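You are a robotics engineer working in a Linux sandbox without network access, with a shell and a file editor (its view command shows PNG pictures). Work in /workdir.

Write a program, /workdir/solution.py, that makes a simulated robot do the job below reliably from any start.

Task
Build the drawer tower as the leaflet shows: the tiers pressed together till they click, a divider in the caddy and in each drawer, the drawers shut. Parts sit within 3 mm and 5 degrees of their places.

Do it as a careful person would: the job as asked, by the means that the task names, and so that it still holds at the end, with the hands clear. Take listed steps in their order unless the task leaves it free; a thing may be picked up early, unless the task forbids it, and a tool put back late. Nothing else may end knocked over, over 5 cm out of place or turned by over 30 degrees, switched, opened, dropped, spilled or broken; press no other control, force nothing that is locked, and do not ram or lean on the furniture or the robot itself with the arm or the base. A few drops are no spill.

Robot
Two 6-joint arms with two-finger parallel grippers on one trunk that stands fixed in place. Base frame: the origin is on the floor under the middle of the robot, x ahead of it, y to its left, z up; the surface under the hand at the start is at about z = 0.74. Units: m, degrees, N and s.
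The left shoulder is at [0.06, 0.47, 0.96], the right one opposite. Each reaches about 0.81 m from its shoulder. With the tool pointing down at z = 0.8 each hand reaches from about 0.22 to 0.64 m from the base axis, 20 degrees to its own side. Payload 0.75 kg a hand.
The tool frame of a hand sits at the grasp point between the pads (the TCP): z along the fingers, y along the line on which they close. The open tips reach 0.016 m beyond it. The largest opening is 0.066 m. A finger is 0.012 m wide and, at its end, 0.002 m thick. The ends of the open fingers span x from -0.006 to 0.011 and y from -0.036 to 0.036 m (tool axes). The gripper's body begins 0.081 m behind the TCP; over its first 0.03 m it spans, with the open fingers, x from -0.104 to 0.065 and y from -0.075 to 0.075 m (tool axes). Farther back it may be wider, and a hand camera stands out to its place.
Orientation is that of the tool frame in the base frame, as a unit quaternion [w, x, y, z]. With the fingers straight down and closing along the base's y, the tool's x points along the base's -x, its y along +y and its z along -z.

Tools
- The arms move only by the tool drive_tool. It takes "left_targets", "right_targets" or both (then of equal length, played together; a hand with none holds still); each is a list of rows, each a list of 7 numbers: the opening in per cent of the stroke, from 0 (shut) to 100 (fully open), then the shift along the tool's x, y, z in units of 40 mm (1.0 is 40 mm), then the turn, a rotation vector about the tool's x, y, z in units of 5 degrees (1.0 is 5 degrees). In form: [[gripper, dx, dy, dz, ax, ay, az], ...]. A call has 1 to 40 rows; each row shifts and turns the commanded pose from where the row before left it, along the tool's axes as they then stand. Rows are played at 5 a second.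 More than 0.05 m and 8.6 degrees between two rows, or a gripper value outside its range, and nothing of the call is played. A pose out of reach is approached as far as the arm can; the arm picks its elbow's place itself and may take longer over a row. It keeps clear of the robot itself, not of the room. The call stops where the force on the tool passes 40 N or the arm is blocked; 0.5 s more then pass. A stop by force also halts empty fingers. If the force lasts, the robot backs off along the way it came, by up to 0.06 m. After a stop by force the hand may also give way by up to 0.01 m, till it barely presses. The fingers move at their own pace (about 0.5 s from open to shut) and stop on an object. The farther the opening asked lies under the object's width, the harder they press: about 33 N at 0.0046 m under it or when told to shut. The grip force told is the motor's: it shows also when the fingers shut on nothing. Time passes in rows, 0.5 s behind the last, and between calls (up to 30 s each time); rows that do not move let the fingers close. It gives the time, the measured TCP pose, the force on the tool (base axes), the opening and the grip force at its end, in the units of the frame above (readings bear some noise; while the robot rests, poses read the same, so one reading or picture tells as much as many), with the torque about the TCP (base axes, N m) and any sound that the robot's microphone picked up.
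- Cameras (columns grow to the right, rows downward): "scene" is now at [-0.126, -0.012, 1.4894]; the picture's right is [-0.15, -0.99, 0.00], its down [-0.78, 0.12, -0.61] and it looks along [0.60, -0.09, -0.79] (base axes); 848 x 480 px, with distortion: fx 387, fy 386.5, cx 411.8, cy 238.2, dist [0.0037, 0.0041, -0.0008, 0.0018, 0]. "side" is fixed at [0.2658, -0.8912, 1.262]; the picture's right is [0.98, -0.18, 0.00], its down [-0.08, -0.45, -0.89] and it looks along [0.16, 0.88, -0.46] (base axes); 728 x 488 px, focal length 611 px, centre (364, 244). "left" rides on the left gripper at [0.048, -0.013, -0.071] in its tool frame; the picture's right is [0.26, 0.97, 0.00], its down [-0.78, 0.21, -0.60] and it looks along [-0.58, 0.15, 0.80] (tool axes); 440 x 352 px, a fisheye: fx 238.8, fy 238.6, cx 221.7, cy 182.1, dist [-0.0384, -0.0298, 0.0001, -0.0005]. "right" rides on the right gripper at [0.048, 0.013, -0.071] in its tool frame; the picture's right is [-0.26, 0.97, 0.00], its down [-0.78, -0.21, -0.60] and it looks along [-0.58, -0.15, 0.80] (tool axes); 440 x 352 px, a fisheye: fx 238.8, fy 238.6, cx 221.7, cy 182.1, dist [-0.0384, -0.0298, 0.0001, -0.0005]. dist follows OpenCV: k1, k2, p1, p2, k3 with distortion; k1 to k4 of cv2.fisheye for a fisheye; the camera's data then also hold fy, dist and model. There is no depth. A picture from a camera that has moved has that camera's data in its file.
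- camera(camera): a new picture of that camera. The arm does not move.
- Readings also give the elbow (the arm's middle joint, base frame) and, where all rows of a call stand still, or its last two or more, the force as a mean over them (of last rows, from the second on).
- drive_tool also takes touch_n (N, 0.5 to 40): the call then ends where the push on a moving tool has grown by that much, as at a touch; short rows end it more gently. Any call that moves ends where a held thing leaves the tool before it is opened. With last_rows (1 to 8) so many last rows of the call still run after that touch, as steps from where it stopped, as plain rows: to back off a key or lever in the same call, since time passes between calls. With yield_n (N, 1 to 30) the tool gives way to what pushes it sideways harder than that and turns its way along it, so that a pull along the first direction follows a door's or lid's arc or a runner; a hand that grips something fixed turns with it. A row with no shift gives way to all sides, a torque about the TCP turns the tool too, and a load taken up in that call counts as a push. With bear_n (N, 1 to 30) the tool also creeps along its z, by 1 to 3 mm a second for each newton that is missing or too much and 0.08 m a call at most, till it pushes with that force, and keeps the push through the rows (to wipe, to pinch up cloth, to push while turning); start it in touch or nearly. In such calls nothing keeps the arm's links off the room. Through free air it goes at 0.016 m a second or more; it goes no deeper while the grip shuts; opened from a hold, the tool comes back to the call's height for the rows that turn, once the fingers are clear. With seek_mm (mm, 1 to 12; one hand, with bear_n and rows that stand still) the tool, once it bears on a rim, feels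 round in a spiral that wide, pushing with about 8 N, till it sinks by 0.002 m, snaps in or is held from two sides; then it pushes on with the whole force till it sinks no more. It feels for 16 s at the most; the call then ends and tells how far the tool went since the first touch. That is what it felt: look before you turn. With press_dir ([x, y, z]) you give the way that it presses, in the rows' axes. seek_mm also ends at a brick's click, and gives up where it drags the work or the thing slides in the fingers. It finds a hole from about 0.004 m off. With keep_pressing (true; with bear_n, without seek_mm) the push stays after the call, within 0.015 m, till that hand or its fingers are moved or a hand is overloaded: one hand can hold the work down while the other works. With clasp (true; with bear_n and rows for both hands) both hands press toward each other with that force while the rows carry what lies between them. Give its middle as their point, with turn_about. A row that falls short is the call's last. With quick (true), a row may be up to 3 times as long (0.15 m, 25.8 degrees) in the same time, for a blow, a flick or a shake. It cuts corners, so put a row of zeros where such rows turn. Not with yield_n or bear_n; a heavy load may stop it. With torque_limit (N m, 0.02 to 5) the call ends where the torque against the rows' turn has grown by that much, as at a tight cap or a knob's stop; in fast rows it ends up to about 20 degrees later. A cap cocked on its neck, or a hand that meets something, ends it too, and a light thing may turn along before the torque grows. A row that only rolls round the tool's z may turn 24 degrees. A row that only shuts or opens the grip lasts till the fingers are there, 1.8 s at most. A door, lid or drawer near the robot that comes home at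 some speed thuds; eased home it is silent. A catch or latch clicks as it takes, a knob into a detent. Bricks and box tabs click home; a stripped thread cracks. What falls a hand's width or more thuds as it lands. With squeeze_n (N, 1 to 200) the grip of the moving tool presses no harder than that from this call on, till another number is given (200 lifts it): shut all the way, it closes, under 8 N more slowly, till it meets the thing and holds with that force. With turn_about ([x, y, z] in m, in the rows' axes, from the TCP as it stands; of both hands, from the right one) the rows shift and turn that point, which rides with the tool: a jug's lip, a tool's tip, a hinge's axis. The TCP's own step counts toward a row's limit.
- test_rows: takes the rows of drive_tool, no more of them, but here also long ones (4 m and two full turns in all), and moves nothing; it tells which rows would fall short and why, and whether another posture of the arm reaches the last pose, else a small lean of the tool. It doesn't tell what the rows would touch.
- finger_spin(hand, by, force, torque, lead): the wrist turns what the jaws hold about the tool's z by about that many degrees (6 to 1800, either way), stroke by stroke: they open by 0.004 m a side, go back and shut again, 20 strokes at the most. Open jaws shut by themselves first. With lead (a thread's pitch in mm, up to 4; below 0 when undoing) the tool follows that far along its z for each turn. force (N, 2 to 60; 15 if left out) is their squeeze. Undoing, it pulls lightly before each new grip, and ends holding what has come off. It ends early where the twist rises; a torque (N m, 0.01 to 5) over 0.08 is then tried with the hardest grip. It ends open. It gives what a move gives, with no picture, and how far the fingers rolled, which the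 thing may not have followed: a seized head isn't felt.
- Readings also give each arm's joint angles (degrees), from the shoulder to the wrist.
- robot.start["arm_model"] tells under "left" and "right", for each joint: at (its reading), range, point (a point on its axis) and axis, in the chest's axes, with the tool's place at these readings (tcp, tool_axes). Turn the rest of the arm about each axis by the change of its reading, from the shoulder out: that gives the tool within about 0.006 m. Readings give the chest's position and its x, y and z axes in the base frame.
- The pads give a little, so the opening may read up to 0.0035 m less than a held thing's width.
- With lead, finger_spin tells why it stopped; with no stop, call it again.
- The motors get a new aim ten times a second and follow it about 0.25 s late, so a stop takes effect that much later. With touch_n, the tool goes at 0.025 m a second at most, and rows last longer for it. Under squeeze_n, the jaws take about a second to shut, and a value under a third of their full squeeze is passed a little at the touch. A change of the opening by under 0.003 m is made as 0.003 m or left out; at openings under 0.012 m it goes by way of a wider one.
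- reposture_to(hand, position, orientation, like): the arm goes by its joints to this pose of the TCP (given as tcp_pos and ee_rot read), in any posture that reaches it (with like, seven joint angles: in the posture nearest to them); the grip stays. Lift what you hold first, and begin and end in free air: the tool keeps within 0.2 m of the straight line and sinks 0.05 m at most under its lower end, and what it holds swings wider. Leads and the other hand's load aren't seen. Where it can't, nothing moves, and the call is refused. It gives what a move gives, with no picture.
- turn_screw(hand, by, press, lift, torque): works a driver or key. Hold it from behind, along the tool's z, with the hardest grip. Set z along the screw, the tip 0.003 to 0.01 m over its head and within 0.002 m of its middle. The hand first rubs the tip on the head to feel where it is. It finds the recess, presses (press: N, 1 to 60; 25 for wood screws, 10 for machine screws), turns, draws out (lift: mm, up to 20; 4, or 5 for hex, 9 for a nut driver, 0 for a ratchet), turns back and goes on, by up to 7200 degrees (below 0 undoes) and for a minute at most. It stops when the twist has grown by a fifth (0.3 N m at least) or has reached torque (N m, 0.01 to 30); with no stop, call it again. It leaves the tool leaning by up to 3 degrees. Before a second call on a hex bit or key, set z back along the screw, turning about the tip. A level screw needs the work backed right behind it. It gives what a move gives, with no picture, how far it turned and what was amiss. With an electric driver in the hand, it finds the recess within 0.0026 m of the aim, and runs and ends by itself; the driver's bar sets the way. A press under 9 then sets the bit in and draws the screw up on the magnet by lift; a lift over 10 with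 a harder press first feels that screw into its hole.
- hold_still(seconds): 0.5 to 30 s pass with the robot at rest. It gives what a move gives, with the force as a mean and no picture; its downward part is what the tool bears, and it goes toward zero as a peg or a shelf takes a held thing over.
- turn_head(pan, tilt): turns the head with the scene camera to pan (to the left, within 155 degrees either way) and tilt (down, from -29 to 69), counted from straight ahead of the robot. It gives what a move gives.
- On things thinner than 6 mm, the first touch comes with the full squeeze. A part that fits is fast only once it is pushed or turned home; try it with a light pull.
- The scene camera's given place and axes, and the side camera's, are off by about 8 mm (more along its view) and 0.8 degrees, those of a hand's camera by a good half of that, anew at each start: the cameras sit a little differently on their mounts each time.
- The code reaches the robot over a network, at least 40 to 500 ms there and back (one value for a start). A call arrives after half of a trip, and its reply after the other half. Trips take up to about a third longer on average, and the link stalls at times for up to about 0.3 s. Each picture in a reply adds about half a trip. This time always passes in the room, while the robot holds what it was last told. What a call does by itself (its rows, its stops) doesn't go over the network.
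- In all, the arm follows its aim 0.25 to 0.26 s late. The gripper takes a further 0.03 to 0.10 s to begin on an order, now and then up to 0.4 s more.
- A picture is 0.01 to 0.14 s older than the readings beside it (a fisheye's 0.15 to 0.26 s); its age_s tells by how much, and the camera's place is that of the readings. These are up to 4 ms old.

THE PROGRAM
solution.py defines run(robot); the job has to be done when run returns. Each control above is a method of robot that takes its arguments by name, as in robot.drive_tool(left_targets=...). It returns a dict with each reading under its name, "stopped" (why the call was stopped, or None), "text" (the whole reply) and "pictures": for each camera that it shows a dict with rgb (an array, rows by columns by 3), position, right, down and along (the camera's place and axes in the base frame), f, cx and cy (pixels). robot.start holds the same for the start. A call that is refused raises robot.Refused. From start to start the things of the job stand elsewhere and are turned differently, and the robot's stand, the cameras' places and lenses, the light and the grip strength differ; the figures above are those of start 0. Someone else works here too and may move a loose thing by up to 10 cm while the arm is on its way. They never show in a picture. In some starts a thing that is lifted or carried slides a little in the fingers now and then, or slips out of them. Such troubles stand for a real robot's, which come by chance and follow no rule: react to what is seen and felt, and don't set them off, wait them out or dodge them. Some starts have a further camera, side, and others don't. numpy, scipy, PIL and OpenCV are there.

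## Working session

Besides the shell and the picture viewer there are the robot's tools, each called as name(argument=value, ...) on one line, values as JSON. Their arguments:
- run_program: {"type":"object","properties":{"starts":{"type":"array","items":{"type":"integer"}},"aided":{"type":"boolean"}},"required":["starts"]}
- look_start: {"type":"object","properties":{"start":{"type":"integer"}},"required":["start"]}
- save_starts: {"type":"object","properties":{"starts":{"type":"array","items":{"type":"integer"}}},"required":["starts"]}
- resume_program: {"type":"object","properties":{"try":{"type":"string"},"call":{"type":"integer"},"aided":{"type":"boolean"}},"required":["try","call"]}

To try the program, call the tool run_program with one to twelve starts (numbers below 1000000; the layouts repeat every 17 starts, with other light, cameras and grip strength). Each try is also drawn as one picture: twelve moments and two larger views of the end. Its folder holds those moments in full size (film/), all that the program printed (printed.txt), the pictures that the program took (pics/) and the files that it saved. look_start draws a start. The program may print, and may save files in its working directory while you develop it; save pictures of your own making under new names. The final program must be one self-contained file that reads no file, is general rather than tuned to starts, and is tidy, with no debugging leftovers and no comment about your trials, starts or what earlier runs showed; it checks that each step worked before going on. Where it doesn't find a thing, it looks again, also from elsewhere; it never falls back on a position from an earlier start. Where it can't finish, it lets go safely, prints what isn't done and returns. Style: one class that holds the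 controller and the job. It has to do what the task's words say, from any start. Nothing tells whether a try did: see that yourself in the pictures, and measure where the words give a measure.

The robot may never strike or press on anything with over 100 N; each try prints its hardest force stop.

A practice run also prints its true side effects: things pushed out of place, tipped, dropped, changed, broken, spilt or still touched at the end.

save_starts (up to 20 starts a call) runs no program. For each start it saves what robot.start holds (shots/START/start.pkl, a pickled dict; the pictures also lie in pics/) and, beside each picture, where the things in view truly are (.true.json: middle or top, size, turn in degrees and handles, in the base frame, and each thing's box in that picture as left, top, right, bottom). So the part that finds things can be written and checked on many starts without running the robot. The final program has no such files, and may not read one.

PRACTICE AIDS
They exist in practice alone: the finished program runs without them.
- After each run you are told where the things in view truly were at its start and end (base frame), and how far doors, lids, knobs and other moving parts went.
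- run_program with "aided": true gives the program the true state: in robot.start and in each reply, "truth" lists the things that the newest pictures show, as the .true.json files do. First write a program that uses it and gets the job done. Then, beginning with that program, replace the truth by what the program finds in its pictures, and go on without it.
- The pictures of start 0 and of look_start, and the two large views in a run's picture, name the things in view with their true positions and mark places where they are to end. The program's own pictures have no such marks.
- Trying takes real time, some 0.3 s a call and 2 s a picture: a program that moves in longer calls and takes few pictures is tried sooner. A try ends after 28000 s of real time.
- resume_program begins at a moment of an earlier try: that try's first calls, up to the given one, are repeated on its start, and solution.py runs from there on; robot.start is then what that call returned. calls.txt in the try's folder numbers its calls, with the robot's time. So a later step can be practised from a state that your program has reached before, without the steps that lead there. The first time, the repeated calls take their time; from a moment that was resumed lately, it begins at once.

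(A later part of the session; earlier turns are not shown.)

```bash
cd /workdir && cat dev/src/2_vision.py dev/src/3_belief.py
```

```text
# ---------------------------------------------------------------- vision

TAPS = np.arange(-10, 10.1, 0.5)
BLUR = 1.1
RANDOM = np.random.default_rng(0)


def prepare(data):
    """A picture with its lens, and a mask of where the robot's own black parts fill it."""
    rgb = np.asarray(data['rgb'], np.float32)
    smooth = cv2.GaussianBlur(rgb, (0, 0), 1.0)
    bright = smooth.max(2)
    level = np.percentile(bright, 70)
    dark = (bright < 0.42 * level) & (bright - smooth.min(2) < 0.12 * level)
    blind = cv2.dilate(cv2.morphologyEx(dark.astype(np.uint8), cv2.MORPH_OPEN, np.ones((7, 7))), np.ones((7, 7)))
    blind[:4] = blind[-4:] = blind[:, :4] = blind[:, -4:] = 1
    axes = Rotation.from_matrix(np.array([data['right'], data['down'], data['along']]).T).as_matrix()
    return Record(rgb=rgb, smooth=smooth, level=level, blind=blind, read=pose(axes, data['position']),
                  focal=np.array([data['f'], data.get('fy', data['f'])]), centre=np.array([data['cx'], data['cy']]),
                  dist=np.asarray(data.get('dist', np.zeros(5)), float), fisheye=data.get('model') == 'fisheye')


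def project(pic, points):
    """The pixels of points given in the camera's axes."""
    x, y, z = np.moveaxis(points, -1, 0)
    k = pic.dist
    if pic.fisheye:
        r = np.hypot(x, y) + 1e-12
        t = np.minimum(np.arctan2(r, z), 1.3)
        scale = t * (1 + t**2 * (k[0] + t**2 * (k[1] + t**2 * (k[2] + t**2 * k[3])))) / r
        u, v = x * scale, y * scale
    else:
        x, y = x / np.maximum(z, 1e-3), y / np.maximum(z, 1e-3)
        r2 = np.minimum(x * x + y * y, 3)
        scale = 1 + r2 * (k[0] + r2 * (k[1] + r2 * k[4]))
        u = x * scale + 2 * k[2] * x * y + k[3] * (r2 + 2 * x * x)
        v = y * scale + k[2] * (r2 + 2 * y * y) + 2 * k[3] * x * y
    return np.stack([u, v], -1) * pic.focal + pic.centre


def sample(image, uv):
    return cv2.remap(image, uv.astype(np.float32), None, cv2.INTER_LINEAR, borderMode=cv2.BORDER_REPLICATE)


def in_sight(pic, uv):
    x, y = np.moveaxis(np.rint(uv).astype(int), -1, 0)
    return pic.blind[y.clip(0, len(pic.blind) - 1), x.clip(0, pic.blind.shape[1] - 1)] == 0


def visible_edges(pic, bodies, k):
    """The edge points of body k that the camera can see; bodies are (shape, pose in the camera's axes)."""
    shape, T = bodies[k]
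    facing = np.einsum('nsi,ni->ns', shape.sides, unit(inv(T)[:3, 3] - shape.points))
    points = apply(T, shape.points)
    keep = np.flatnonzero(np.where(shape.concave, facing.min(1) > 0.05, facing.max(1) > 0.02) & (points[:, 2] > 0.01))
    for other, place in bodies:
        back = inv(place)
        keep = keep[~hides(other, back[:3, 3], apply(back, points[keep]))]
    points = points[keep]
    uv = project(pic, points)
    slope = np.stack([project(pic, points + d) - uv for d in np.eye(3) * 1e-5], -1) / 1e-5
    tangent = np.einsum('nij,nj->ni', slope, shape.along[keep] @ T[:3, :3].T) * shape.step
    return points, uv, slope, tangent, shape.concave[keep], shape.edge[keep] + 10000 * k, np.full(len(keep), k)


def trace(pic, bodies, count, reach):
    """Searches across the edges of the first count bodies, up to reach pixels to either side.

    Each edge point is matched together with its nearest parallel neighbours, so that a thin rim counts as one
    feature. The other bodies only hide edges. Gives None if next to nothing is in sight.
    """
    points, uv, slope, tangent, concave, edge, body = map(
        np.concatenate, zip(*(visible_edges(pic, bodies, k) for k in range(len(bodies)))))
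    length, tangent = np.linalg.norm(tangent, axis=1), unit(tangent)
    normal = tangent @ [[0, 1], [-1, 0]]
    own = np.flatnonzero((body < count) & in_sight(pic, uv))
    if len(own) < 8:
        return None
    cos, sin = tangent[own] @ tangent.T, normal[own] @ tangent.T
    sideways, across = (axis[own] @ uv.T - (axis[own] * uv[own]).sum(1)[:, None] for axis in (tangent, normal))
    across -= sideways * sin / np.where(abs(cos) > 0.9, cos, 1)
    near = (abs(cos) > 0.9) & (abs(sideways) < 0.6 * length) & (abs(across) < 6) & (edge[own, None] != edge)
    crowded = (near & (body >= count) & (abs(across) < 3.5)).any(1)
    near &= body < count
    steps = np.c_[np.where(near & (across < -0.3), across, -99).max(1), np.zeros(len(own)),
                  np.where(near & (across > 0.3), across, 99).min(1)]
    there = abs(steps) < 50
    uv, normal, length = uv[own], normal[own], np.minimum(length[own], 8)
    weight = length / 6 / there.sum(1) * np.where(concave[own], 0.4, 1) * np.where(crowded, 0.25, 1)

    low, high = (steps * there).min(1)[:, None], (steps * there).max(1)[:, None]
    window = np.clip(np.minimum(TAPS - low, high - TAPS) / 2 + 2.5, 0, 1)
    basis = erf((TAPS[:, None] - steps[:, None]) / (BLUR * 2**0.5)) / 2 * there[:, None]
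    for trend in (np.ones_like(window), TAPS - (low + high) / 2):
        share = np.einsum('nki,nk->ni', basis, trend * window) / (trend**2 * window).sum(1)[:, None]
        basis -= trend[..., None] * share[:, None]
    weighted = (basis * window[..., None]).transpose(0, 2, 1)
    filters = np.linalg.solve(np.linalg.cholesky(weighted @ basis + 0.03 * np.eye(3)), weighted).astype(np.float32)

    line = uv[:, None] + np.arange(-reach - 10, reach + 10.1, 0.5)[:, None] * normal[:, None]
    aside = (tangent[own] * length[:, None] / 3)[:, None]
    profile = sum(sample(pic.rgb, line + k * aside) for k in (-1, 0, 1)) / 3
    slid = np.lib.stride_tricks.sliding_window_view(profile, len(TAPS), axis=1)
    energy = ((slid @ filters.transpose(0, 2, 1)[:, None])**2).sum((2, 3)) * in_sight(pic, line[:, 20:-20])
    around = cv2.dilate(energy, np.ones((1, 17)))
    score = energy / (around + (0.15 * pic.level)**2) * np.sqrt(energy / (around + 1e-6))
    a, b, c = energy[:, :-2], energy[:, 1:-1], energy[:, 2:]
    heights = score[:, 1:-1] * ((b > a) & (b >= c) & (a > 0) & (c > 0))
    best = np.argsort(-heights, axis=1)[:, :4]
    a, b, c, heights = (np.take_along_axis(v, best, 1) for v in (a, b, c, heights))
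    peaks = (best + 1) / 2 - reach + 0.25 * np.clip((a - c) / np.minimum(a - 2 * b + c, -1e-9), -1, 1)

    root = bodies[0][1]
    pull = np.einsum('ni,nij->nj', normal, slope[own]) @ root[:3, :3]
    return Record(uv=uv, normal=normal, edge=edge[own], weight=weight, score=score, peaks=peaks, heights=heights,
                  reach=reach, jacobian=np.c_[pull, np.cross(apply(inv(root), points[own]), pull)])


def match(found, steps, width):
    """For trial steps of the traced body: where each edge point is drawn to, and how strongly."""
    pull = found.heights * np.exp(-0.5 * ((found.peaks - (steps @ found.jacobian.T)[..., None]) / width)**2)
    total = pull.sum(-1) + 1e-12
    return (pull * found.peaks).sum(-1) / total, found.weight * total / (total + 0.3)


def search(found, mean, covariance, widths, crowd):
    """The step that lays the traced edges best on the picture's, with its worth under the prior."""
    J, prior = found.jacobian, np.linalg.inv(covariance)
    metric = (J.T * found.weight) @ J / found.weight.sum()

    def ranked(steps, score):
        k = np.rint((steps @ J.T + found.reach) * 2).astype(int) + 1
        value = np.pad(score, ((0, 0), (1, 1)))[np.arange(len(J)), k.clip(0, score.shape[1] + 1)] @ found.weight
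        worth = value - 0.5 * (((steps - mean) @ prior) * (steps - mean)).sum(1)
        order = np.argsort(-worth)[:crowd // 15]
        return steps[order], worth[order[0]], value[order[0]]

    def drawn(steps, width):
        target, weight = match(found, steps, width)
        stiffness = (J.T * weight[:, None]) @ J / width**2 + prior
        return np.linalg.solve(stiffness, ((weight * target) @ J / width**2 + prior @ mean)[..., None])[..., 0]

    def scattered(size, width):
        return RANDOM.normal(size=(size, 6)) @ np.linalg.cholesky(np.linalg.inv(6 * metric / width**2 + prior)).T

    steps = np.r_[np.zeros((1, 6)), scattered(2 * crowd, found.reach * 0.8)]
    for width in widths:
        bell = -0.5 * (np.arange(-5 * width, 5 * width + 1)[None] / 2 / width)**2
        score = np.exp(grey_dilation(np.log(found.score + 1e-6), structure=bell))
        steps = ranked(steps, score)[0]
        steps = ranked(np.r_[steps, np.repeat(steps, 15, 0) + scattered(15 * len(steps), width)], score)[0]
        steps = np.r_[steps, drawn(drawn(steps, width), width)]
    for width in (1.2, 1, 0.8, 0.7):
        steps = drawn(steps, width)
    steps, worth, value = ranked(steps, found.score)
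    return steps[0], worth / (found.weight.sum() + 2), value / (found.weight.sum() + 2)


def locate(pic, group, others, guesses, covariance):
    """Fits a rigid group of parts, each (kind, pose in the first one's axes), from one or more guessed poses.

    Gives the best pose in the camera's axes, its score from 0 to 1, and what the edges alone tell about it.
    """
    def traced(T, reach, fine):
        close = fine and np.linalg.norm(T[:3, 3]) < 0.3
        bodies = [(kind.fine if close else kind.coarse, place)
                  for kind, place in [(kind, T @ local) for kind, local in group] + others]
        return trace(pic, bodies, len(group), reach)

    def improved(fits, reach, widths, crowd, keep):
        better = []
        for fit in fits:
            found = traced(fit.T, reach, crowd > 300)
            if found:
                step, worth, score = search(found, gap(fit.T, fit.guess), covariance, widths, crowd)
                better.append(Record(T=nudge(fit.T, step), guess=fit.guess, worth=worth, score=score))
        return sorted(better, key=lambda fit: -fit.worth)[:keep]

    first = traced(guesses[0], 2, False)
    doubt = np.sqrt(((first.jacobian @ covariance) * first.jacobian).sum(1).mean()) if first else 10
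    fits = [Record(T=T, guess=T) for T in guesses]
    if doubt > 9:
        draws = RANDOM.multivariate_normal(np.zeros(6), covariance, int(min(doubt**2 / 16, 40)))
        fits += [Record(T=nudge(T, step), guess=T) for T in guesses for step in draws]
    if doubt > 2.5 or len(fits) > 1:
        fits = improved(fits, int(np.clip(3 * doubt, 8, 22)), (4, 2, 1), 150, 4)
    fits = improved(fits, 10, (3, 2, 1), 600, 1)
    found = fits and traced(fits[0].T, 3, True)
    if not found:
        return None
    fit = fits[0]
    step, _, score = search(found, gap(fit.T, fit.guess), covariance, (), 15)
    target, weight = match(found, step, 0.9)
    _, edge = np.unique(found.edge, return_inverse=True)
    model_error = 0.25 * MM * np.linalg.norm(found.jacobian[:, :3], axis=1)
    weight = weight / (0.5**2 + (0.35**2 + model_error**2) * np.bincount(edge, weight)[edge] / 2)
    J = found.jacobian.T * weight
    return Record(T=nudge(fit.T, step), score=score, size=found.weight.sum(), found=found, step=step,
                  information=J @ found.jacobian, evidence=J @ (target - found.jacobian @ step))


def locate_fingertips(pic, mount, opening):
    """How far the fingertips lie, in the tool's axes, from where the camera's given mount puts them."""
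    runs = (((30, 0, 0), (0, 0, 0), 10), ((0, 0, 0), (0, 1, 0), 6), ((0, 1, 1), (30, 1, 1), 12))
    points, along = [], []
    for side, (a, b, n) in itertools.product((-1, 1), runs):
        a, b = ((finger_edge(*end) + [0, opening / 2, 0]) * [1, side, 1] for end in (a, b))
        points += [a + (b - a) * (i + 0.5) / n for i in range(n)]
        along += [(b - a) * side] * n
    points, view = np.array(points), inv(mount)
    outward = unit(project(pic, apply(view, points + 0.01 * np.array(along))) - project(pic, apply(view, points)))
    outward = outward @ [[0, -1], [1, 0]]
    light = np.clip(pic.smooth.max(2) / pic.level, 0.2, 0.75)
    best = np.zeros(3)
    for scatter, width in ((6, 5), (2, 3), (1, 2), (0.4, 1.5), (0.15, 1.5)):
        trials = best + RANDOM.normal(size=(2000, 3)) * scatter * MM
        uv = project(pic, apply(view, points + trials[:, None]))
        contrast = (sample(light, uv + width * outward) - sample(light, uv - width * outward)).mean(1)
        best = trials[contrast.argmax()]
    return best, contrast.max()


CELL = 3 * MM
GROUND = np.stack(np.meshgrid(np.arange(0.12, 0.85, CELL), np.arange(-0.66, 0.66, CELL), indexing='ij'), -1)


def colour_map(pic, camera, height):
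    """The picture laid on a level plane, as colours against the grey of the board."""
    uv = project(pic, apply(inv(camera), np.dstack([GROUND, np.full(GROUND.shape[:2], height)])))
    seen = np.log(sample(pic.smooth, uv) + 6)
    middle = (abs(GROUND[..., 0] - 0.43) < 0.1) & (abs(GROUND[..., 1]) < 0.25)
    seen -= np.median(seen[middle], 0)
    return np.dstack([seen.mean(2), seen[..., 0] - seen[..., 1], seen[..., 2] - seen[..., 1]])


def coloured(colours, ranges):
    low, high = np.array(ranges).T
    return ((colours > low) & (colours < high)).all(-1).astype(np.float32)


def blobs(mask, radius, count):
    """The places where a mask has patches of about that radius, the clearest first."""
    inner, outer = (cv2.GaussianBlur(mask, (0, 0), k * radius / CELL) for k in (0.55, 1.2))
    reach = np.minimum(*(np.linalg.norm(GROUND - SHOULDER[hand][:2], axis=-1) for hand in HANDS))
    strength, places = (inner - outer) * (reach < 0.8), []
    while len(places) < count and strength.max() > 0.06:
        places.append(GROUND[np.unravel_index(strength.argmax(), strength.shape)])
        strength[np.linalg.norm(GROUND - places[-1], axis=-1) < 1.6 * radius] = 0
    return places


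def find_board(colours):
    """The board's pose: the rectangle of its size that has grey inside its border and wood outside."""
    grey = coloured(colours, ((-0.4, 0.2), (-0.08, 0.08), (-0.08, 0.08)))
    wood = coloured(colours, ((-0.6, 0.6), (0.14, 0.4), (-0.55, -0.2)))
    offsets = np.stack(np.meshgrid(*[np.arange(-136, 137) * CELL] * 2, indexing='ij'), -1)
    best = (-np.inf, None)
    for angle in np.arange(-120, -59, 1.5) * DEG:
        outside = (abs(offsets @ turn('z', angle)[:2, :2]) - BOARD).max(-1)
        kernel = ((outside < 0) & (outside > -0.03)) * 1.0 - ((outside > 0) & (outside < 0.015))
        fit = cv2.filter2D(grey - wood, -1, kernel, borderType=cv2.BORDER_CONSTANT)
        if fit.max() > best[0]:
            best = fit.max(), shift(*GROUND[np.unravel_index(fit.argmax(), fit.shape)], BOARD_TOP) @ turn('z', angle)
    return best[1]


def strips(mask):
    """The middles and headings of a mask's long patches, the largest first."""
    count, labels = cv2.connectedComponents(mask.astype(np.uint8))
    found = []
    for patch in sorted((GROUND[labels == k] for k in range(1, count)), key=len, reverse=True):
        if len(patch) > 25:
            along = np.linalg.eigh(np.cov(patch.T))[1][:, 1]
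            found.append((patch.mean(0), np.arctan2(along[1], along[0])))
    return found


# ---------------------------------------------------------------- the controller and the job

PARTS = {'white casing': 1, 'caddy': 1, 'pink casing': 1, 'teal casing': 1, 'drawer': 3,
         'purple divider': 3, 'yellow divider': 1}
TIERS = ('white casing', 'pink casing', 'teal casing', 'caddy')
< truncated lines 285-298 >
... self.covariance = np.zeros((0, 0))
        self.nodes = {}
        self.arms = {}
        self.head = pose()
        self.done = 0
        for hand in HANDS:
            q = self.read_joints(robot.start, hand)
            self.arms[hand] = Record(q=q, aim=q, way=np.zeros(6), grip=STROKE, opening=robot.start[f'{hand}_opening'],
                                     bias=np.zeros(12), slots=self.extend(np.r_[OFFSET, WANDER]))
            mount = inv(chain(hand, q)[0]) @ prepare(robot.start['pictures'][hand]).read
            self.add(f'{hand} camera', hand, mount, spread(4, 0.5))
        self.add('scene camera', 'head', pose(), spread(9, 0.8))

    # ------------------------------------------------------------ belief: a tree of poses with one covariance

    def extend(self, deviations):
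        n = len(self.covariance)
        self.covariance = np.pad(self.covariance, (0, len(deviations)))
        self.covariance[n:, n:] = np.diag(deviations**2)
        return slice(n, n + len(deviations))

    def add(self, name, parent, T, deviations, kind=None):
        """Enters a thing at the pose T in its parent's axes, forgetting all that was known of it."""
        slots = self.nodes[name].slots if name in self.nodes else self.extend(deviations)
        self.covariance[slots] = self.covariance[:, slots] = 0
        self.covariance[slots, slots] = np.diag(deviations**2)
        self.nodes[name] = Record(parent=parent, T=T, slots=slots, kind=KINDS.get(kind), sort=kind, sure=False)

    def linearised(self, name):
        """A thing's pose in the base frame, and how it moves with the errors of the belief."""
        if name in self.nodes:
            node = self.nodes[name]
            T, J = self.linearised(node.parent)
            T = T @ node.T
            J[:, node.slots] += adjoint(T)
            return T, J
        J = np.zeros((6, len(self.covariance)))
        if name not in HANDS:
            return (self.head if name == 'head' else pose()), J
        arm = self.arms[name]
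        T, places, axes = chain(name, arm.q + self.offsets(name))
        J[:, arm.slots] = np.tile(np.c_[np.cross(places, axes), axes].T, 2)
        return T, J

    def offsets(self, hand):
        return self.arms[hand].bias.reshape(2, 6).sum(0)

    def place(self, name, frame=None):
        return inv(self.linearised(frame)[0]) @ self.linearised(name)[0]

    def sensitivity(self, name, frame):
        T, J = self.linearised(name)
        return adjoint(inv(T)) @ (J - self.linearised(frame)[1])

    def doubt(self, name, frame):
        H = self.sensitivity(name, frame)
        return H @ self.covariance @ H.T

    def fuse(self, name, frame, T, information, evidence=0):
        """Takes in a measurement that a thing lies at T in the axes of another."""
        H = self.sensitivity(name, frame)
        gain = self.covariance @ H.T @ np.linalg.inv(information @ self.doubt(name, frame) + np.eye(6))
        change = gain @ (information @ gap(self.place(name, frame), T) + evidence)
        self.covariance -= gain @ information @ H @ self.covariance
        self.covariance = (self.covariance + self.covariance.T) / 2
        for node in self.nodes.values():
            node.T = nudge(node.T, change[node.slots])
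        for arm in self.arms.values():
            arm.bias = arm.bias + change[arm.slots]

    def assume(self, name, frame, T, deviations):
        self.fuse(name, frame, T, np.diag(deviations**-2))

    def sliding(self, name, mm, degrees):
        """The covariance of a slide by about that much: between the pads if the thing is held, else on its seat."""
        node = self.nodes[name]
        if node.parent not in HANDS:
            return np.diag(spread(mm * np.array([1, 1, 0.05]), degrees * np.array([0.05, 0.05, 1]))**2)
        carry = adjoint(inv(node.T)) * spread(mm * np.array([1, 0.08, 1]), degrees * np.array([0.15, 1, 0.15]))
        return carry @ carry.T

    def loosen(self, name, covariance):
        slots = self.nodes[name].slots
        self.covariance[slots, slots] += covariance

    def attach(self, name, parent):
        """From now on the thing moves with this parent."""
        node, change = self.nodes[name], np.eye(len(self.covariance))
        change[node.slots] = self.sensitivity(name, parent)
        self.covariance = change @ self.covariance @ change.T
        node.T, node.parent = self.place(name, parent), parent

    def lay_flat(self, name, parent, height):
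        """The thing stands level in its parent's axes, with its origin at that height."""
        self.attach(name, parent)
        self.loosen(name, np.diag(spread([1.5, 1.5, 5], [5, 5, 1.5])**2))
        T = self.nodes[name].T
        self.assume(name, parent, shift(*T[:2, 3], height) @ turn('z', heading(T)),
                    spread([1e3, 1e3, 0.2], [0.15, 0.15, 1e3]))

    def parts(self, sort=None):
        return [name for name, node in self.nodes.items() if node.kind and sort in (None, node.sort)]

    def family(self, name):
        """A thing and all that rides on it."""
        return [name] + [part for child in self.parts() if self.nodes[child].parent == name for part in self.family(child)]

    def root(self, name):
        parent = self.nodes[name].parent
        return self.root(parent) if parent in self.parts() else name

    def held(self, holder, sort=None):
        """What a hand or a part holds, if anything."""
        return next((name for name in self.parts(sort) if self.nodes[name].parent == holder), None)

    # ------------------------------------------------------------ looking

    def snap(self, camera):
        pic = prepare(self.robot.camera(camera=camera)['pictures'][camera])
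        pic.camera = f'{camera} camera'
        if camera == 'scene':
            self.head = pic.read
        return pic

    def calibrate(self, hand, pic):
        """Learns where a hand's camera sits from the fingertips in its picture."""
        camera = f'{hand} camera'
        mount = self.place(camera, hand)
        error, contrast = locate_fingertips(pic, mount, self.arms[hand].opening)
        if contrast > 0.22:
            tip = pose(p=TIP)
            carry = adjoint(inv(tip))
            self.fuse(hand, camera, inv(mount) @ pose(p=error), carry.T @ np.diag(spread(0.8, 1e3)**-2) @ carry)
        return contrast > 0.22

    def fit(self, pic, group, guesses, covariance):
        """Fits a rigid group of things to a picture; the guesses are steps from the first one's believed pose."""
        seen = {name: self.place(name, pic.camera) for name in self.parts()}
        T = seen[group[0]]
        others = [(self.nodes[name].kind, place) for name, place in seen.items()
                  if name not in group and np.linalg.norm(place[:3, 3] - T[:3, 3]) < 0.2]
        return locate(pic, [(self.nodes[name].kind, inv(T) @ seen[name]) for name in group], others,
                      [T @ guess for guess in guesses], covariance)

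    def measure(self, pic, name, group=None, stray=None):
        """Fits a thing to a picture and takes the result in. Gives whether it was seen.

        With stray, a covariance, it is also sought that much farther from where it is believed to be.
        """
        group, node = group or self.family(name), self.nodes[name]
        covariance = self.doubt(name, pic.camera) + np.diag(spread(1.2, 0.8)**2)
        guesses = [pose()]
        if not node.sure and node.parent == 'board':
            middle = (node.kind.low + node.kind.high) / 2
            guesses.append(shift(0, middle[1]) @ turn('z', np.pi) @ shift(0, -middle[1]))
        fit = self.fit(pic, group, guesses, covariance)
        score, strayed = fit.score if fit else 0, False
        good, better = (0.55, 0.12) if 'divider' in name else (0.72, 0.06)
        if stray is not None and score < good:
            wider = self.fit(pic, group, guesses, covariance + stray)
            if wider and wider.score > max(GOOD_FIT, score + better):
                fit, strayed = wider, True
        if fit is None or fit.score < FAIR_FIT:
            return False
        if np.linalg.norm(gap(self.place(name, pic.camera), fit.T)[3:]) > np.pi / 2:
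            node.T = node.T @ guesses[1]
            carry = np.eye(len(self.covariance))
            carry[node.slots, node.slots] = adjoint(guesses[1])
            self.covariance = carry @ self.covariance @ carry.T

        def surprise():
            step = gap(self.place(name, pic.camera), fit.T)
            return step @ np.linalg.solve(fit.information @ self.doubt(name, pic.camera) + np.eye(6), fit.information @ step)

        self.surprise = surprise()
        if strayed or (stray is not None and node.parent in HANDS and surprise() > 25):
            self.loosen(name, stray)
        trust = min(1, 20 / (surprise() + 1e-9))**2
        self.fuse(name, pic.camera, fit.T, trust * fit.information, trust * fit.evidence)
        return True

    def lying(self, kind, xy):
        """The likely height of a loose part at that place, and how unsure its height and tilt are."""
        inside = (BOARD - abs(apply(inv(self.place('board')), [*xy, BOARD_TOP])[:2])).min()
        if inside > 25 * MM:
            return -kind.low[2], 0.3, 0.2
        return -kind.low[2] - BOARD_THICKNESS * np.clip(0.3 - inside / 0.1, 0, 1), 5, 4

    def detect(self, pic, sort, count):
        """The likeliest places of loose parts of one sort in a picture, as fits in the camera's axes."""
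        kind, camera = KINDS[sort], self.place(pic.camera)
        mask = coloured(colour_map(pic, camera, BOARD_TOP + 0.02), kind.colour)
        fits = []
        for xy in blobs(mask, 0.05, count + 4):
            height, _, tilt = self.lying(kind, xy)
            guesses = [inv(camera) @ shift(*xy, BOARD_TOP + height) @ turn('z', a) for a in np.arange(0, 360, 20) * DEG]
            fits.append(locate(pic, [(kind, pose())], [], guesses, np.diag(spread([12, 12, 3], [2 + tilt / 2] * 2 + [8])**2)))
        return sorted((fit for fit in fits if fit and fit.size > 20), key=lambda fit: -fit.score)

    def enter(self, name, sort, pic, fit):
        """Enters a loose part where a fit shows it."""
        T = self.place(pic.camera, 'board') @ fit.T
        height, rise, tilt = self.lying(KINDS[sort], (self.place(pic.camera) @ fit.T)[:2, 3])
        self.add(name, 'board', shift(*T[:2, 3], height) @ turn('z', heading(T)),
                 spread([30, 30, rise], [tilt, tilt, 10]), sort)
        self.fuse(name, pic.camera, fit.T, fit.information / 4)

    def survey(self):
        """Finds the board, the boxes and the dividers in their holders with the head camera."""
        pic = self.snap('scene')
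        camera = self.place(pic.camera)
        self.add('board', None, find_board(colour_map(pic, camera, BOARD_TOP)), spread([30, 30, 1.5], [0.1, 0.1, 3]))
        self.assume('board', pic.camera, self.place('board', pic.camera), spread([5, 5, 1e3], [1e3, 1e3, 1]))
        boxes = [(fit, sort) for sort, count in PARTS.items() if 'divider' not in sort
                 for fit in self.detect(pic, sort, count)]
        for fit, sort in sorted(boxes, key=lambda box: -box[0].score):
            taken = any(np.linalg.norm(gap(self.place(name, pic.camera), fit.T)[:2]) < 0.075 for name in self.parts())
            if fit.score > 0.45 and not taken and len(self.parts(sort)) < PARTS[sort]:
                self.enter(self.new_name(sort), sort, pic, fit)
        for sort in ('purple divider', 'yellow divider'):
            colours = colour_map(pic, self.place(pic.camera), BOARD_TOP + 0.6 * KINDS[sort].high[2])
            board = inv(self.place('board'))
            on_board = (abs(GROUND @ board[:2, :2].T + board[:2, 3]) < BOARD).all(-1)
            for xy, angle in strips(coloured(colours, KINDS[sort].colour) * on_board)[:PARTS[sort]]:
                name = self.new_name(sort)
                T = board @ shift(*xy, BOARD_TOP) @ turn('z', angle)
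                holder = f'holder of {name}'
                self.add(holder, 'board', T, spread([30, 30, 0.2], [0.2, 0.2, 5]), 'holder')
                self.assume(holder, pic.camera, self.place(holder, pic.camera), spread([4, 4, 1e3], 1e3))
                self.add(name, holder, pose(), spread([0.5, 0.3, 0.2], [1, 0.2, 0.3]), sort)
        return all(len(self.parts(sort)) == count for sort, count in PARTS.items())

    def review(self):
        """Looks over the board again, and finds anew whatever is no longer where it was."""
        self.park()
        pic = self.snap('scene')
        boxes = [name for name in self.parts() if self.nodes[name].parent == 'board' and self.nodes[name].sort != 'holder']
        lost = [name for name in boxes if not self.measure(pic, name, stray=self.sliding(name, 5, 4))]
        for name in lost:
            sort = self.nodes[name].sort
            others = [self.place(other, pic.camera) for other in boxes if other not in lost or not self.nodes[other].sure
                      if other != name]
            for fit in self.detect(pic, sort, PARTS[sort]):
                if fit.score > 0.45 and all(np.linalg.norm(gap(T, fit.T)[:2]) > 0.075 for T in others):
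                    self.enter(name, sort, pic, fit)
                    break
        for name in lost:
            self.nodes[name].sure = False
            self.inspect(name)

    def new_name(self, sort):
        return sort if PARTS[sort] == 1 else f'{sort} {len(self.parts(sort)) + 1}'

    def centre(self, name):
        kind = self.nodes[name].kind
        return apply(self.place(name), (kind.low + kind.high) / 2)

    def inspect(self, name):
        """Looks closely at a loose thing with a hand's camera, and at its neighbours in the same picture."""
        target = self.centre(name)
        nearer = min(HANDS, key=lambda hand: np.linalg.norm(target - SHOULDER[hand]))
        for hand, swing, elevation in ((nearer, 0, 55), (nearer, 40, 65), (nearer, -40, 50)):
            x, y, _ = target - SHOULDER[hand]
            self.watch(hand, target, np.arctan2(y, x) + swing * DEG, elevation * DEG, 0.22)
            pic = self.snap(hand)
            seen = {part: apply(inv(self.place(pic.camera)), self.centre(part)) for part in self.loose()}
            for part in sorted(seen, key=lambda part: np.linalg.norm(seen[part]) + ('divider' in part)):
                distance = np.linalg.norm(seen[part])
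                if distance < 0.33 and seen[part][2] > 0.7 * distance and self.in_view(pic, part) > 0.6:
                    if self.measure(pic, part) and distance < 0.29:
                        self.nodes[part].sure = True
            if self.nodes[name].sure:
                return True
        return False

    def in_view(self, pic, name):
        """The share of a thing that is neither outside the picture nor behind the robot's fingers."""
        points = apply(self.place(name, pic.camera), self.nodes[name].kind.coarse.points)
        return (in_sight(pic, project(pic, points)) & (points[:, 2] > 0.01)).mean()
```

```bash
cd /workdir && sed -n 1,24p dev/src/3_belief.py; cat dev/src/4_motion.py
```

```text
# ---------------------------------------------------------------- the controller and the job

PARTS = {'white casing': 1, 'caddy': 1, 'pink casing': 1, 'teal casing': 1, 'drawer': 3,
         'purple divider': 3, 'yellow divider': 1}
TIERS = ('white casing', 'pink casing', 'teal casing', 'caddy')
BASE = TIERS[0]
FAIR_FIT, GOOD_FIT = 0.42, 0.5
PINCH_OPEN, RELEASE_OPEN = 28 * MM, 16 * MM
OUT, AJAR = 118 * MM, 22 * MM  # how far a drawer stands out before it enters, and when it is let go
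SITE, LANE = np.array([[[-64, -70], [64, 78]], [[-60, -210], [60, -58]]]) * MM  # kept free, in the tower's axes
SLOT = {'shut drawer': np.array([1, 30.5, 43.5]) * MM, 'caddy': np.array([8, 42.5, 51]) * MM}  # y, top of ribs, rim above


class TowerBuilder:
    """Keeps a belief about the arms, cameras and parts, moves the arms by it, and does the leaflet's steps."""

    def __init__(self, robot):
        self.robot = robot
        self.covariance = np.zeros((0, 0))
        self.nodes = {}
        self.arms = {}
        self.head = pose()

    # ------------------------------------------------------------ moving

    @staticmethod
    def read_joints(reply, hand):
        w, x, y, z = reply[f'{hand}_ee_rot']
        return joints(hand, pose(Rotation.from_quat([x, y, z, w]).as_matrix(), reply[f'{hand}_tcp_pos']))

    def take(self, reply):
        """Takes in a reply's readings. The farther an arm has moved, the less is known of its wandering errors."""
        for hand, arm in self.arms.items():
            q = self.read_joints(reply, hand)
            arm.opening = reply[f'{hand}_opening']
            if np.linalg.norm(gap(chain(hand, q)[0], chain(hand, arm.q)[0]) / spread(0.3, 0.1)) > 1:
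                kept = np.exp(-np.linalg.norm(q - arm.q) / 0.7 - 0.015)
                slots = slice(arm.slots.start + 6, arm.slots.stop)
                self.covariance[slots] *= kept
                self.covariance[:, slots] *= kept
                self.covariance[slots, slots] += np.diag((1 - kept**2) * WANDER**2)
                arm.bias[6:] *= kept
                arm.q = q
        return reply

    def drive(self, hand, path, grip=None, **options):
        """Leads a hand through joint readings, aiming ahead of each joint by its friction. Gives the last reply.

        With grip, the jaws go evenly to that opening on the way.
        """
        arm = self.arms[hand]
        aims, last = [arm.aim], arm.q
        for q in path:
            step = np.where(((q - last) * arm.way > 0) | (abs(q - last) > 0.06 * DEG), q - last, 0)
            way = np.where(step != 0, np.sign(step), arm.way)
            aim = aims[-1] + step + (way - arm.way) * SLACK
            size = gap(chain(hand, aims[-1])[0], chain(hand, aim)[0]).reshape(2, 3)
            rows = int((np.linalg.norm(size, axis=1) / [0.04, 7 * DEG]).max()) + 1
            aims += list(np.linspace(aims[-1], aim, rows + 1)[1:])
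            last, arm.way = last + step, way
        poses = [chain(hand, aim)[0] for aim in aims]
        grips = np.linspace(arm.grip, arm.grip if grip is None else grip, len(poses))
        rows = [np.r_[np.clip(100 * g / STROKE, 0, 100), gap(A, B) / spread(40, 5)].tolist()
                for g, A, B in zip(grips[1:], poses, poses[1:])]
        arm.aim, arm.grip = aims[-1], grips[-1]
        for i in range(0, len(rows), 40):
            reply = self.take(self.robot.drive_tool(**{f'{hand}_targets': rows[i:i + 40]}, **options))
            if reply['stopped'] or 'out of reach' in reply['text']:
                self.resync(hand)
                if reply['stopped']:
                    raise RuntimeError(f'the {hand} arm stopped: {reply["stopped"]}')
                break
        return reply

    def resync(self, hand):
        """In free air the aim lies within friction of the readings."""
        arm = self.arms[hand]
        arm.aim = arm.q + SAG + arm.way * SLACK

    def set_grip(self, hand, opening, rows=1, **options):
        return self.drive(hand, [self.arms[hand].q] * rows, opening, **options)

    def posture(self, hand, T):
        """The joint readings at which the tool truly stands at T."""
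        return joints(hand, T) - self.offsets(hand)

    def glide(self, name, goal, stride=8 * MM, **options):
        """Moves a hand, or what it holds, straight to a pose."""
        hand = name if name in HANDS else self.nodes[name].parent
        start, grip = self.place(name), self.place(hand, name)
        step = gap(start, goal)
        count = int(max(np.linalg.norm(step[:3]) / stride, np.linalg.norm(step[3:]) / (3 * DEG))) + 1
        path = [self.posture(hand, nudge(start, step * k / count) @ grip) for k in range(1, count + 1)]
        return self.drive(hand, np.clip(path, LOWEST - 2 * DEG, HIGHEST + 2 * DEG), **options)

    def trim(self, name, goal, tolerance):
        """One move of a hand, or what it holds, to a pose close by.

        A small one uses only the joints that are worth it, since a joint that has to turn back does so unevenly.
        """
        hand = name if name in HANDS else self.nodes[name].parent
        arm, error = self.arms[hand], gap(self.place(name), goal) / tolerance
        effect, tries = self.sensitivity(name, None)[:, arm.slots][:, :6] / tolerance[:, None], []
        for used in list(itertools.product((1, 0), repeat=6))[:-1]:
            A = effect * used
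            step = np.linalg.solve(A.T @ A + np.eye(6) / (10 * DEG)**2, A.T @ error)
            scatter = 0.04 * DEG + SLACK * np.where(step * arm.way < 0, 0.25, 0.06)
            tries.append((((error - A @ step)**2).sum() + ((A * scatter)**2).sum(), step))
        step = min(tries, key=lambda tried: tried[0])[1]
        self.drive(hand, [np.clip(arm.q + step, LOWEST - 2 * DEG, HIGHEST + 2 * DEG)])

    def settle(self, name, goal, tolerance):
        """Brings a hand, or what it holds, within a tolerance of a pose by the readings."""
        for _ in range(4):
            if (abs(gap(self.place(name), goal)) < tolerance).all():
                break
            self.trim(name, goal, tolerance)

    def creep(self, name, goal, tolerance, stride=4 * MM):
        """Goes to a pose in short moves, each of which also takes out what the last one erred."""
        start = self.place(name)
        way = apply(inv(goal), start[:3, 3]) * (tolerance[:3] == tolerance[:3].max())
        count = int(np.linalg.norm(way) / stride + 0.5)
        for k in range(count - 1, -1, -1):
            self.trim(name, goal @ pose(p=way * k / count), tolerance)
        self.settle(name, goal, tolerance)

    def obstacles(self, arm=None, moved=None):
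        """What a hand has to keep clear of: the parts that lie about, some maybe moved, and the given arm."""
        places = {name: self.place(name) for name in self.parts() if self.nodes[self.root(name)].parent not in HANDS}
        places.update(moved or {})
        blocks = [(inv(T), low, high) for name, T in places.items()
                  for low, high in zip(self.nodes[name].kind.fine.low, self.nodes[name].kind.fine.high)]
        board = inv(self.place('board')) if 'board' in self.nodes else None
        blocks.append((pose(), [-1, -1, 0], [0.18, 1, 0.84]))
        if board is not None:
            blocks.append((board, [-0.4, BOARD[1] + 0.08, 0], [0.4, 1, 0.27]))
        frames, low, high = map(np.array, zip(*blocks))
        return Record(frames=frames, middle=(low + high) / 2, half=(high - low) / 2, board=board,
                      spheres=self.spheres(arm, self.arms[arm].q, self.arms[arm].grip) if arm else np.zeros((0, 4)))

    def spheres(self, hand, q, opening, loaded=True):
        """Spheres in the base frame that stand for an arm and what it holds."""
        T, places, _ = chain(hand, q + self.offsets(hand))
        spheres, name = hand_spheres(opening), self.held(hand)
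        if name and loaded:
            points = apply(self.nodes[name].T, self.nodes[name].kind.coarse.points[::3])
            spheres = np.vstack([spheres, np.c_[points, np.zeros(len(points))]])
        return np.vstack([np.c_[apply(T, spheres[:, :3]), spheres[:, 3]], arm_spheres(places)])

    @staticmethod
    def clearance(spheres, world):
        """The least distance from the spheres to the obstacles."""
        points, radii = spheres[:, :3], spheres[:, 3]
        local = points @ world.frames[:, :3, :3].transpose(0, 2, 1) + (world.frames[:, :3, 3] - world.middle)[:, None]
        room = np.linalg.norm(np.maximum(abs(local) - world.half[:, None], 0), axis=2).min(0)
        floor = np.full(len(points), BOARD_TOP - BOARD_THICKNESS)
        if world.board is not None:
            u, v, _ = apply(world.board, points).T
            floor[(abs(u) < BOARD[0]) & (abs(v) < BOARD[1])] = BOARD_TOP
            floor[(radii > 0) & (v > 0) & ((abs(u) > BOARD[0]) | (v > BOARD[1]))] = BOARD_TOP + 0.06
        room = np.minimum(np.minimum(room, points[:, 2] - floor), 0.66 - abs(points[:, 1]))
        if len(world.spheres):
            room = np.minimum(room, (cdist(points, world.spheres[:, :3]) - world.spheres[:, 3]).min(1) - 10 * MM)
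        return (room - radii).min()

    def route(self, hand, goal):
        """A path to a posture that keeps clear of everything, as little lifted as will do; None if there is none."""
        arm, world = self.arms[hand], self.obstacles(OTHER[hand])

        def room(q):
            return self.clearance(self.spheres(hand, q, max(arm.grip, arm.opening)), world)

        def lifted(q, degrees):
            return np.clip(q + np.array([0, -1, 0, 0, 1, 0]) * degrees * DEG, LOWEST - 2 * DEG, HIGHEST + 2 * DEG)

        ends, best = [(q, room(q) - 3 * MM) for q in (arm.q, goal)], (-20 * MM, None)
        lifts = sorted(itertools.product((0, 5, 10, 18, 28), repeat=2), key=sum)
        for detour, (a, b) in itertools.product(([], [self.parking(hand)]), lifts):
            corners = [arm.q, lifted(arm.q, a), *detour, lifted(goal, b), goal]
            path = [q for p, r in zip(corners, corners[1:]) if abs(r - p).max() > 0
                    for q in np.linspace(p, r, int(np.linalg.norm((r - p) / [3, 3, 4, 7, 6, 7]) / DEG) + 2)[1:]]
            spare = np.inf
            for q in path:
                wanted = min(0.03, *(least + 0.06 * np.linalg.norm(q - end) for end, least in ends))
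                spare = min(spare, (room(q) - wanted) * (1 if wanted > 25 * MM else 3))
                if spare < best[0]:
                    break
            if spare > 0:
                return path or [goal]
            if spare > best[0] + 2 * MM:
                best = spare, path
        return best[1]

    def travel(self, hand, goal):
        """Takes a hand through free air to a posture; the other arm makes way if it must."""
        for _ in range(3):
            path = self.route(hand, goal)
            if path is None and abs(self.arms[OTHER[hand]].q - self.parking(OTHER[hand])).max() > 5 * DEG:
                aside = self.route(OTHER[hand], self.parking(OTHER[hand]))
                if aside:
                    self.drive(OTHER[hand], aside)
                    path = self.route(hand, goal)
            if path is None:
                raise RuntimeError(f'the {hand} arm finds no free way')
            self.drive(hand, path)
            if len(path) > 3:
                self.resync(hand)
            if (abs(gap(chain(hand, self.arms[hand].q)[0], chain(hand, goal)[0])) < spread(10, 4)).all():
                return
        raise RuntimeError(f'the {hand} arm does not arrive')

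    @staticmethod
    def parking(hand):
        return joints(hand, shift(0.33, 0.44 * np.sign(SHOULDER[hand][1]), 1.08) @ turn('y', -15 * DEG) @ DOWN)

    def park(self, *hands):
        for hand in hands or HANDS:
            if abs(self.arms[hand].q - self.parking(hand)).max() > 5 * DEG:
                self.travel(hand, self.parking(hand))

    def watch(self, hand, target, azimuth, elevation, distance, coming=()):
        """Puts a hand's camera where it sees a point from about that direction, clear of the spheres to come."""
        world = self.obstacles(OTHER[hand])
        if len(coming):
            world.spheres = coming
        mount = self.place(f'{hand} camera', hand)
        thick = world.spheres[world.spheres[:, 3] > 0]
        choices = itertools.product(range(-90, 91, 15), (0, -10, 10, 20, 30), (0, 0.025, 0.05, 0.09), range(-90, 91, 18))
        for swing, tilt, back, roll in sorted(choices, key=lambda c: np.linalg.norm(np.divide(c, (25, 12, 0.03, 90)))):
            sight = pose(p=target) @ turn('z', azimuth + swing * DEG) @ turn('y', np.pi / 2 + elevation + tilt * DEG)
            camera = sight @ shift(z=-distance - back) @ turn('z', roll * DEG + np.pi / 2) @ turn('x', -20 * DEG)
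            q = self.posture(hand, camera @ inv(mount))
            if leeway(q) < 3 * DEG or self.clearance(self.spheres(hand, q, STROKE), world) < 0.02:
                continue
            ray = np.linspace(camera[:3, 3], target, 12)
            if (cdist(ray, thick[:, :3]) > thick[:, 3] + 0.015).all():
                self.arms[hand].grip = STROKE
                return self.travel(hand, q)
        raise RuntimeError(f'the {hand} camera finds no place to look from')
```

```bash
cd /workdir && cat dev/src/5_handling.py
```

```text
    # ------------------------------------------------------------ taking and putting

    def all_grips(self, name, hands=HANDS):
        """The pinches of a part's walls: the tool's pose in the part's axes as it takes it, and as it then holds it.

        A divider too far off for a square pinch is taken askew by its very top, and comes square as it leaves its slot.
        """
        node, choices = self.nodes[name], []
        thin, low = 'divider' in node.sort, node.sort == 'purple divider'
        for hand, (rank, (x, y, rim, along)), flip, lean, cant in itertools.product(
                hands, enumerate(node.kind.walls), (0, 180), (0, -10, 10, -20, 20, -30, 30, -40, 40),
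                (0, -8, 8, -16, 16, -24, 24, -32, 32) if thin else (0,)):
            depth = (13 if low else 21) if abs(cant) < 10 else 8
            pinch = shift(x * MM, y * MM, (rim - depth / 2) * MM) @ turn('z', (along + flip) * DEG)
            tool = shift(z=-depth / 2 * MM) @ turn('y', lean * DEG) @ DOWN @ pose(p=-TIP)
            choices.append(Record(hand=hand, hold=pinch @ tool, take=pinch @ turn('x', cant * DEG) @ tool,
                                  cost=0.15 * min(rank, 3) + (lean / 30)**2 + (cant / 10)**2))
        return choices

    def usable(self, name, T, choices, taking=False, limit=None):
        """Those grips that an arm reaches, clear of all else, when the part is at T; the best first."""
        world, fit = self.obstacles(None, moved={name: T}), []
        openings = (PINCH_OPEN if taking else RELEASE_OPEN,) + (() if 'divider' in name else (10 * MM,))
        for choice in sorted(choices, key=lambda choice: choice.cost):
            q = self.posture(choice.hand, T @ (choice.take if taking else choice.hold))
            if leeway(q) < (0 if taking else 4 * DEG):
                continue
            room = [self.clearance(self.spheres(choice.hand, q, opening, False), world) for opening in openings]
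            if min(room) > 2 * MM:
                cost = choice.cost + (max(0, 55 * DEG - q[2]) / (25 * DEG))**2 + max(0, 1 - room[0] / (6 * MM))
                fit.append(Record(**{**vars(choice), 'cost': cost + 0.3 * (q[5] / np.pi)**2}))
                if len(fit) == limit:
                    break
        return sorted(fit, key=lambda choice: choice.cost)

    def pick(self, name, wanted):
        """Takes a part by the best of the wanted grips and lifts it. Gives that grip."""
        choice = None
        for back in (70 * MM, 32 * MM):
            options = self.usable(name, self.place(name), wanted, True, 40)
            if not options:
                raise RuntimeError(f'there is no way to take the {name}')
            choice = next((c for c in options if choice and c.hand == choice.hand and c.take is choice.take), options[0])
            hand = choice.hand
            self.arms[hand].grip = STROKE if back > 50 * MM else self.arms[hand].grip
            self.travel(hand, self.posture(hand, self.place(name) @ choice.take @ shift(z=-back)))
            if not self.see(self.snap(hand), name):
                raise RuntimeError(f'the {name} is not where it was')
        goal = self.place(name) @ choice.take
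        self.glide(hand, goal @ shift(z=-26 * MM), grip=PINCH_OPEN)
        self.glide(hand, goal)
        self.settle(hand, goal, spread([2.5, 1.5, 1.5], 2))
        error = gap(goal, self.place(hand)) * [1, 0, 1, 0, 1, 0]
        up = self.place(name)[:3, 2]
        askew = not np.allclose(choice.take, choice.hold)
        reply = self.set_grip(hand, 0, squeeze_n=12 if askew else 200)
        if reply[f'{hand}_opening'] > 9 * MM:
            raise RuntimeError(f'the fingers met something else than the {name}')
        node = self.nodes[name]
        self.add(name, hand, inv(nudge(choice.hold, error)), spread(0.2, 0.2), node.sort)
        self.loosen(name, self.sliding(name, 2, 2.5))
        self.nodes[name].sure = True
        self.glide(hand, pose(p=up * 20 * MM) @ self.place(hand), 3 * MM)
        self.glide(hand, shift(z=25 * MM) @ self.place(hand) @ shift(z=-10 * MM), squeeze_n=200)
        return choice

    def release(self, name, parent, height):
        """Lets go of a part that stands at that height in its new parent's axes, and draws the hand away."""
        hand = self.nodes[name].parent
        self.lay_flat(name, parent, height)
        self.set_grip(hand, RELEASE_OPEN)
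        self.withdraw(hand)

    def withdraw(self, hand, distance=50 * MM):
        self.glide(hand, self.place(hand) @ shift(z=-distance), 10 * MM)
        self.resync(hand)

    def put(self, name, T):
        """Sets a held box down on the board."""
        hand = self.nodes[name].parent
        self.travel(hand, self.posture(hand, T @ shift(z=30 * MM) @ self.place(hand, name)))
        self.settle(name, T @ shift(z=14 * MM), spread([3, 3, 4], 1.5))
        self.glide(name, T @ shift(z=-4 * MM), 4 * MM)
        self.release(name, 'board', -self.nodes[name].kind.low[2])
        self.set_grip(hand, STROKE)
        if not self.see(self.snap(hand), name):
            raise RuntimeError(f'the {name} is not where it was put')

    def footprints(self, names):
        return {name: apply(self.place(name), self.nodes[name].kind.coarse.points) for name in names}

    @staticmethod
    def within(points, T, low, high):
        local = apply(inv(T), points)[:, :2]
        return ((local > low) & (local < high)).all(1).any()

    def on_board(self, T, margin):
        return (abs(apply(inv(self.place('board')), T[:3, 3])[:2]) < BOARD - margin).all()

    def level(self, x, y, angle, height):
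        """A level pose on the board, given in the base frame."""
        board = self.place('board')
        local = inv(board) @ shift(x, y, BOARD_TOP) @ turn('z', angle)
        return board @ shift(*local[:2, 3], height) @ turn('z', heading(local))

    def relocate(self, name, wanted, site):
        """Puts a box on a free place of the board, off the tower's site, where one of the wanted grips takes it."""
        kind, here = self.nodes[name].kind, self.place(name)
        now = self.usable(name, here, self.all_grips(name), True)
        others = np.vstack(list(self.footprints(set(self.parts()) - set(self.family(name))).values()))
        places = []
        for x, y, a in itertools.product(np.arange(0.24, 0.6, 0.02), np.arange(-0.46, 0.47, 0.02), range(0, 360, 30)):
            reach = min(np.hypot(x - SHOULDER[hand][0], y - SHOULDER[hand][1]) for hand in HANDS)
            swing = abs((a * DEG - heading(here) + np.pi) % (2 * np.pi) - np.pi)
            places.append((np.hypot(x - here[0, 3], y - here[1, 3]) + 3 * max(0, reach - 0.48) + 0.03 * swing, x, y, a))
        for _, x, y, a in sorted(places):
            T = self.level(x, y, a * DEG, -kind.low[2])
            if (not self.on_board(T, np.array([0.035, 0.06]))
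                    or self.within(others, T, kind.low[:2] - 15 * MM, kind.high[:2] + 15 * MM)
                    or any(self.within(apply(T, kind.coarse.points), site, *zone) for zone in (SITE, LANE))):
                continue
            both = self.usable(name, T, now, limit=12)
            if both and self.usable(name, T, wanted, True, 1):
                self.pick(name, both)
                return self.put(name, T)
        raise RuntimeError(f'there is no free place for the {name}')

    def grips_for(self, name, uses, hands=HANDS):
        choices = self.all_grips(name, hands)
        for T in uses:
            choices = self.usable(name, T, choices)
        return choices

    def fetch(self, name, uses, site, hands=HANDS):
        """Takes a part by a grip that will do at all the poses where it is to be used. Gives that grip."""
        wanted = self.grips_for(name, uses, hands)
        if 'divider' not in name and not self.usable(name, self.place(name), wanted, True, 1):
            self.relocate(name, wanted, site)
        return self.pick(name, wanted)

    # ------------------------------------------------------------ fitting one part to another

    def bring(self, name, target, poses, focus, azimuth, distance, own=False):
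        """Sets the other hand's camera to watch, and brings a held part to the first of its poses on the target.

        The focus and the azimuth of the view are in the target's axes.
        """
        hand, T = self.nodes[name].parent, self.place(target)
        postures = [self.posture(hand, T @ local @ self.place(hand, name)) for local in poses]
        coming = np.vstack([self.spheres(hand, q, RELEASE_OPEN) for q in postures])
        self.watch(OTHER[hand], apply(T, focus), heading(T) + azimuth * DEG, 50 * DEG, distance, coming)
        if not self.see(self.snap(OTHER[hand]), target):
            raise RuntimeError(f'the {target} is not where it was')
        self.travel(hand, self.posture(hand, self.place(target) @ poses[0] @ self.place(hand, name)))
        self.loosen(name, self.sliding(name, 1, 1))
        self.observe(name, target, own)

    def see(self, pic, name):
        """Measures a part with the boxes that it belongs to, allowing for slides. Gives whether it was seen."""
        root = self.root(name)
        if self.nodes[root].sort == 'holder':
            return self.measure(pic, name)
        group = [part for part in self.family(root) if part == root or 'divider' not in part]
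        return self.measure(pic, root, group, self.sliding(root, 6, 5))

    def observe(self, name, target, own=False):
        """Measures a held part and its target together. Gives the part's pose in the target's axes."""
        hand, seen = self.nodes[name].parent, set()
        parts = (name,) if self.covers(name, target) else (target, name)
        for camera in (OTHER[hand], hand)[:1 + own]:
            pic = self.snap(camera)
            self.loosen(name, self.sliding(name, 0.15, 0.15))
            seen |= {part for part in parts if self.see(pic, part)}
        for part in set(parts) - seen:
            raise RuntimeError(f'the {part} is not where it should be')
        return self.place(name, target)

    def covers(self, name, target):
        """Tells whether a tier hangs so close over another that it hides the rim."""
        return name in TIERS and self.place(name, target)[2, 3] < TIER + 60 * MM

    def align(self, name, target, local, tolerance, own=False):
        """Moves a held part till the cameras show it at a pose on its target."""
        for _ in range(3):
            self.creep(name, self.place(target) @ local, tolerance)
            self.observe(name, target, own)
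            if (abs(gap(self.place(name, target), local)) < 2.5 * tolerance).all():
                break

    def touched(self, name, target):
        """After a contact both the held part and the tower may have given way."""
        root = self.root(target)
        self.loosen(name, self.sliding(name, 0.7, 1))
        self.loosen(root, self.sliding(root, 1.5, 1))
```

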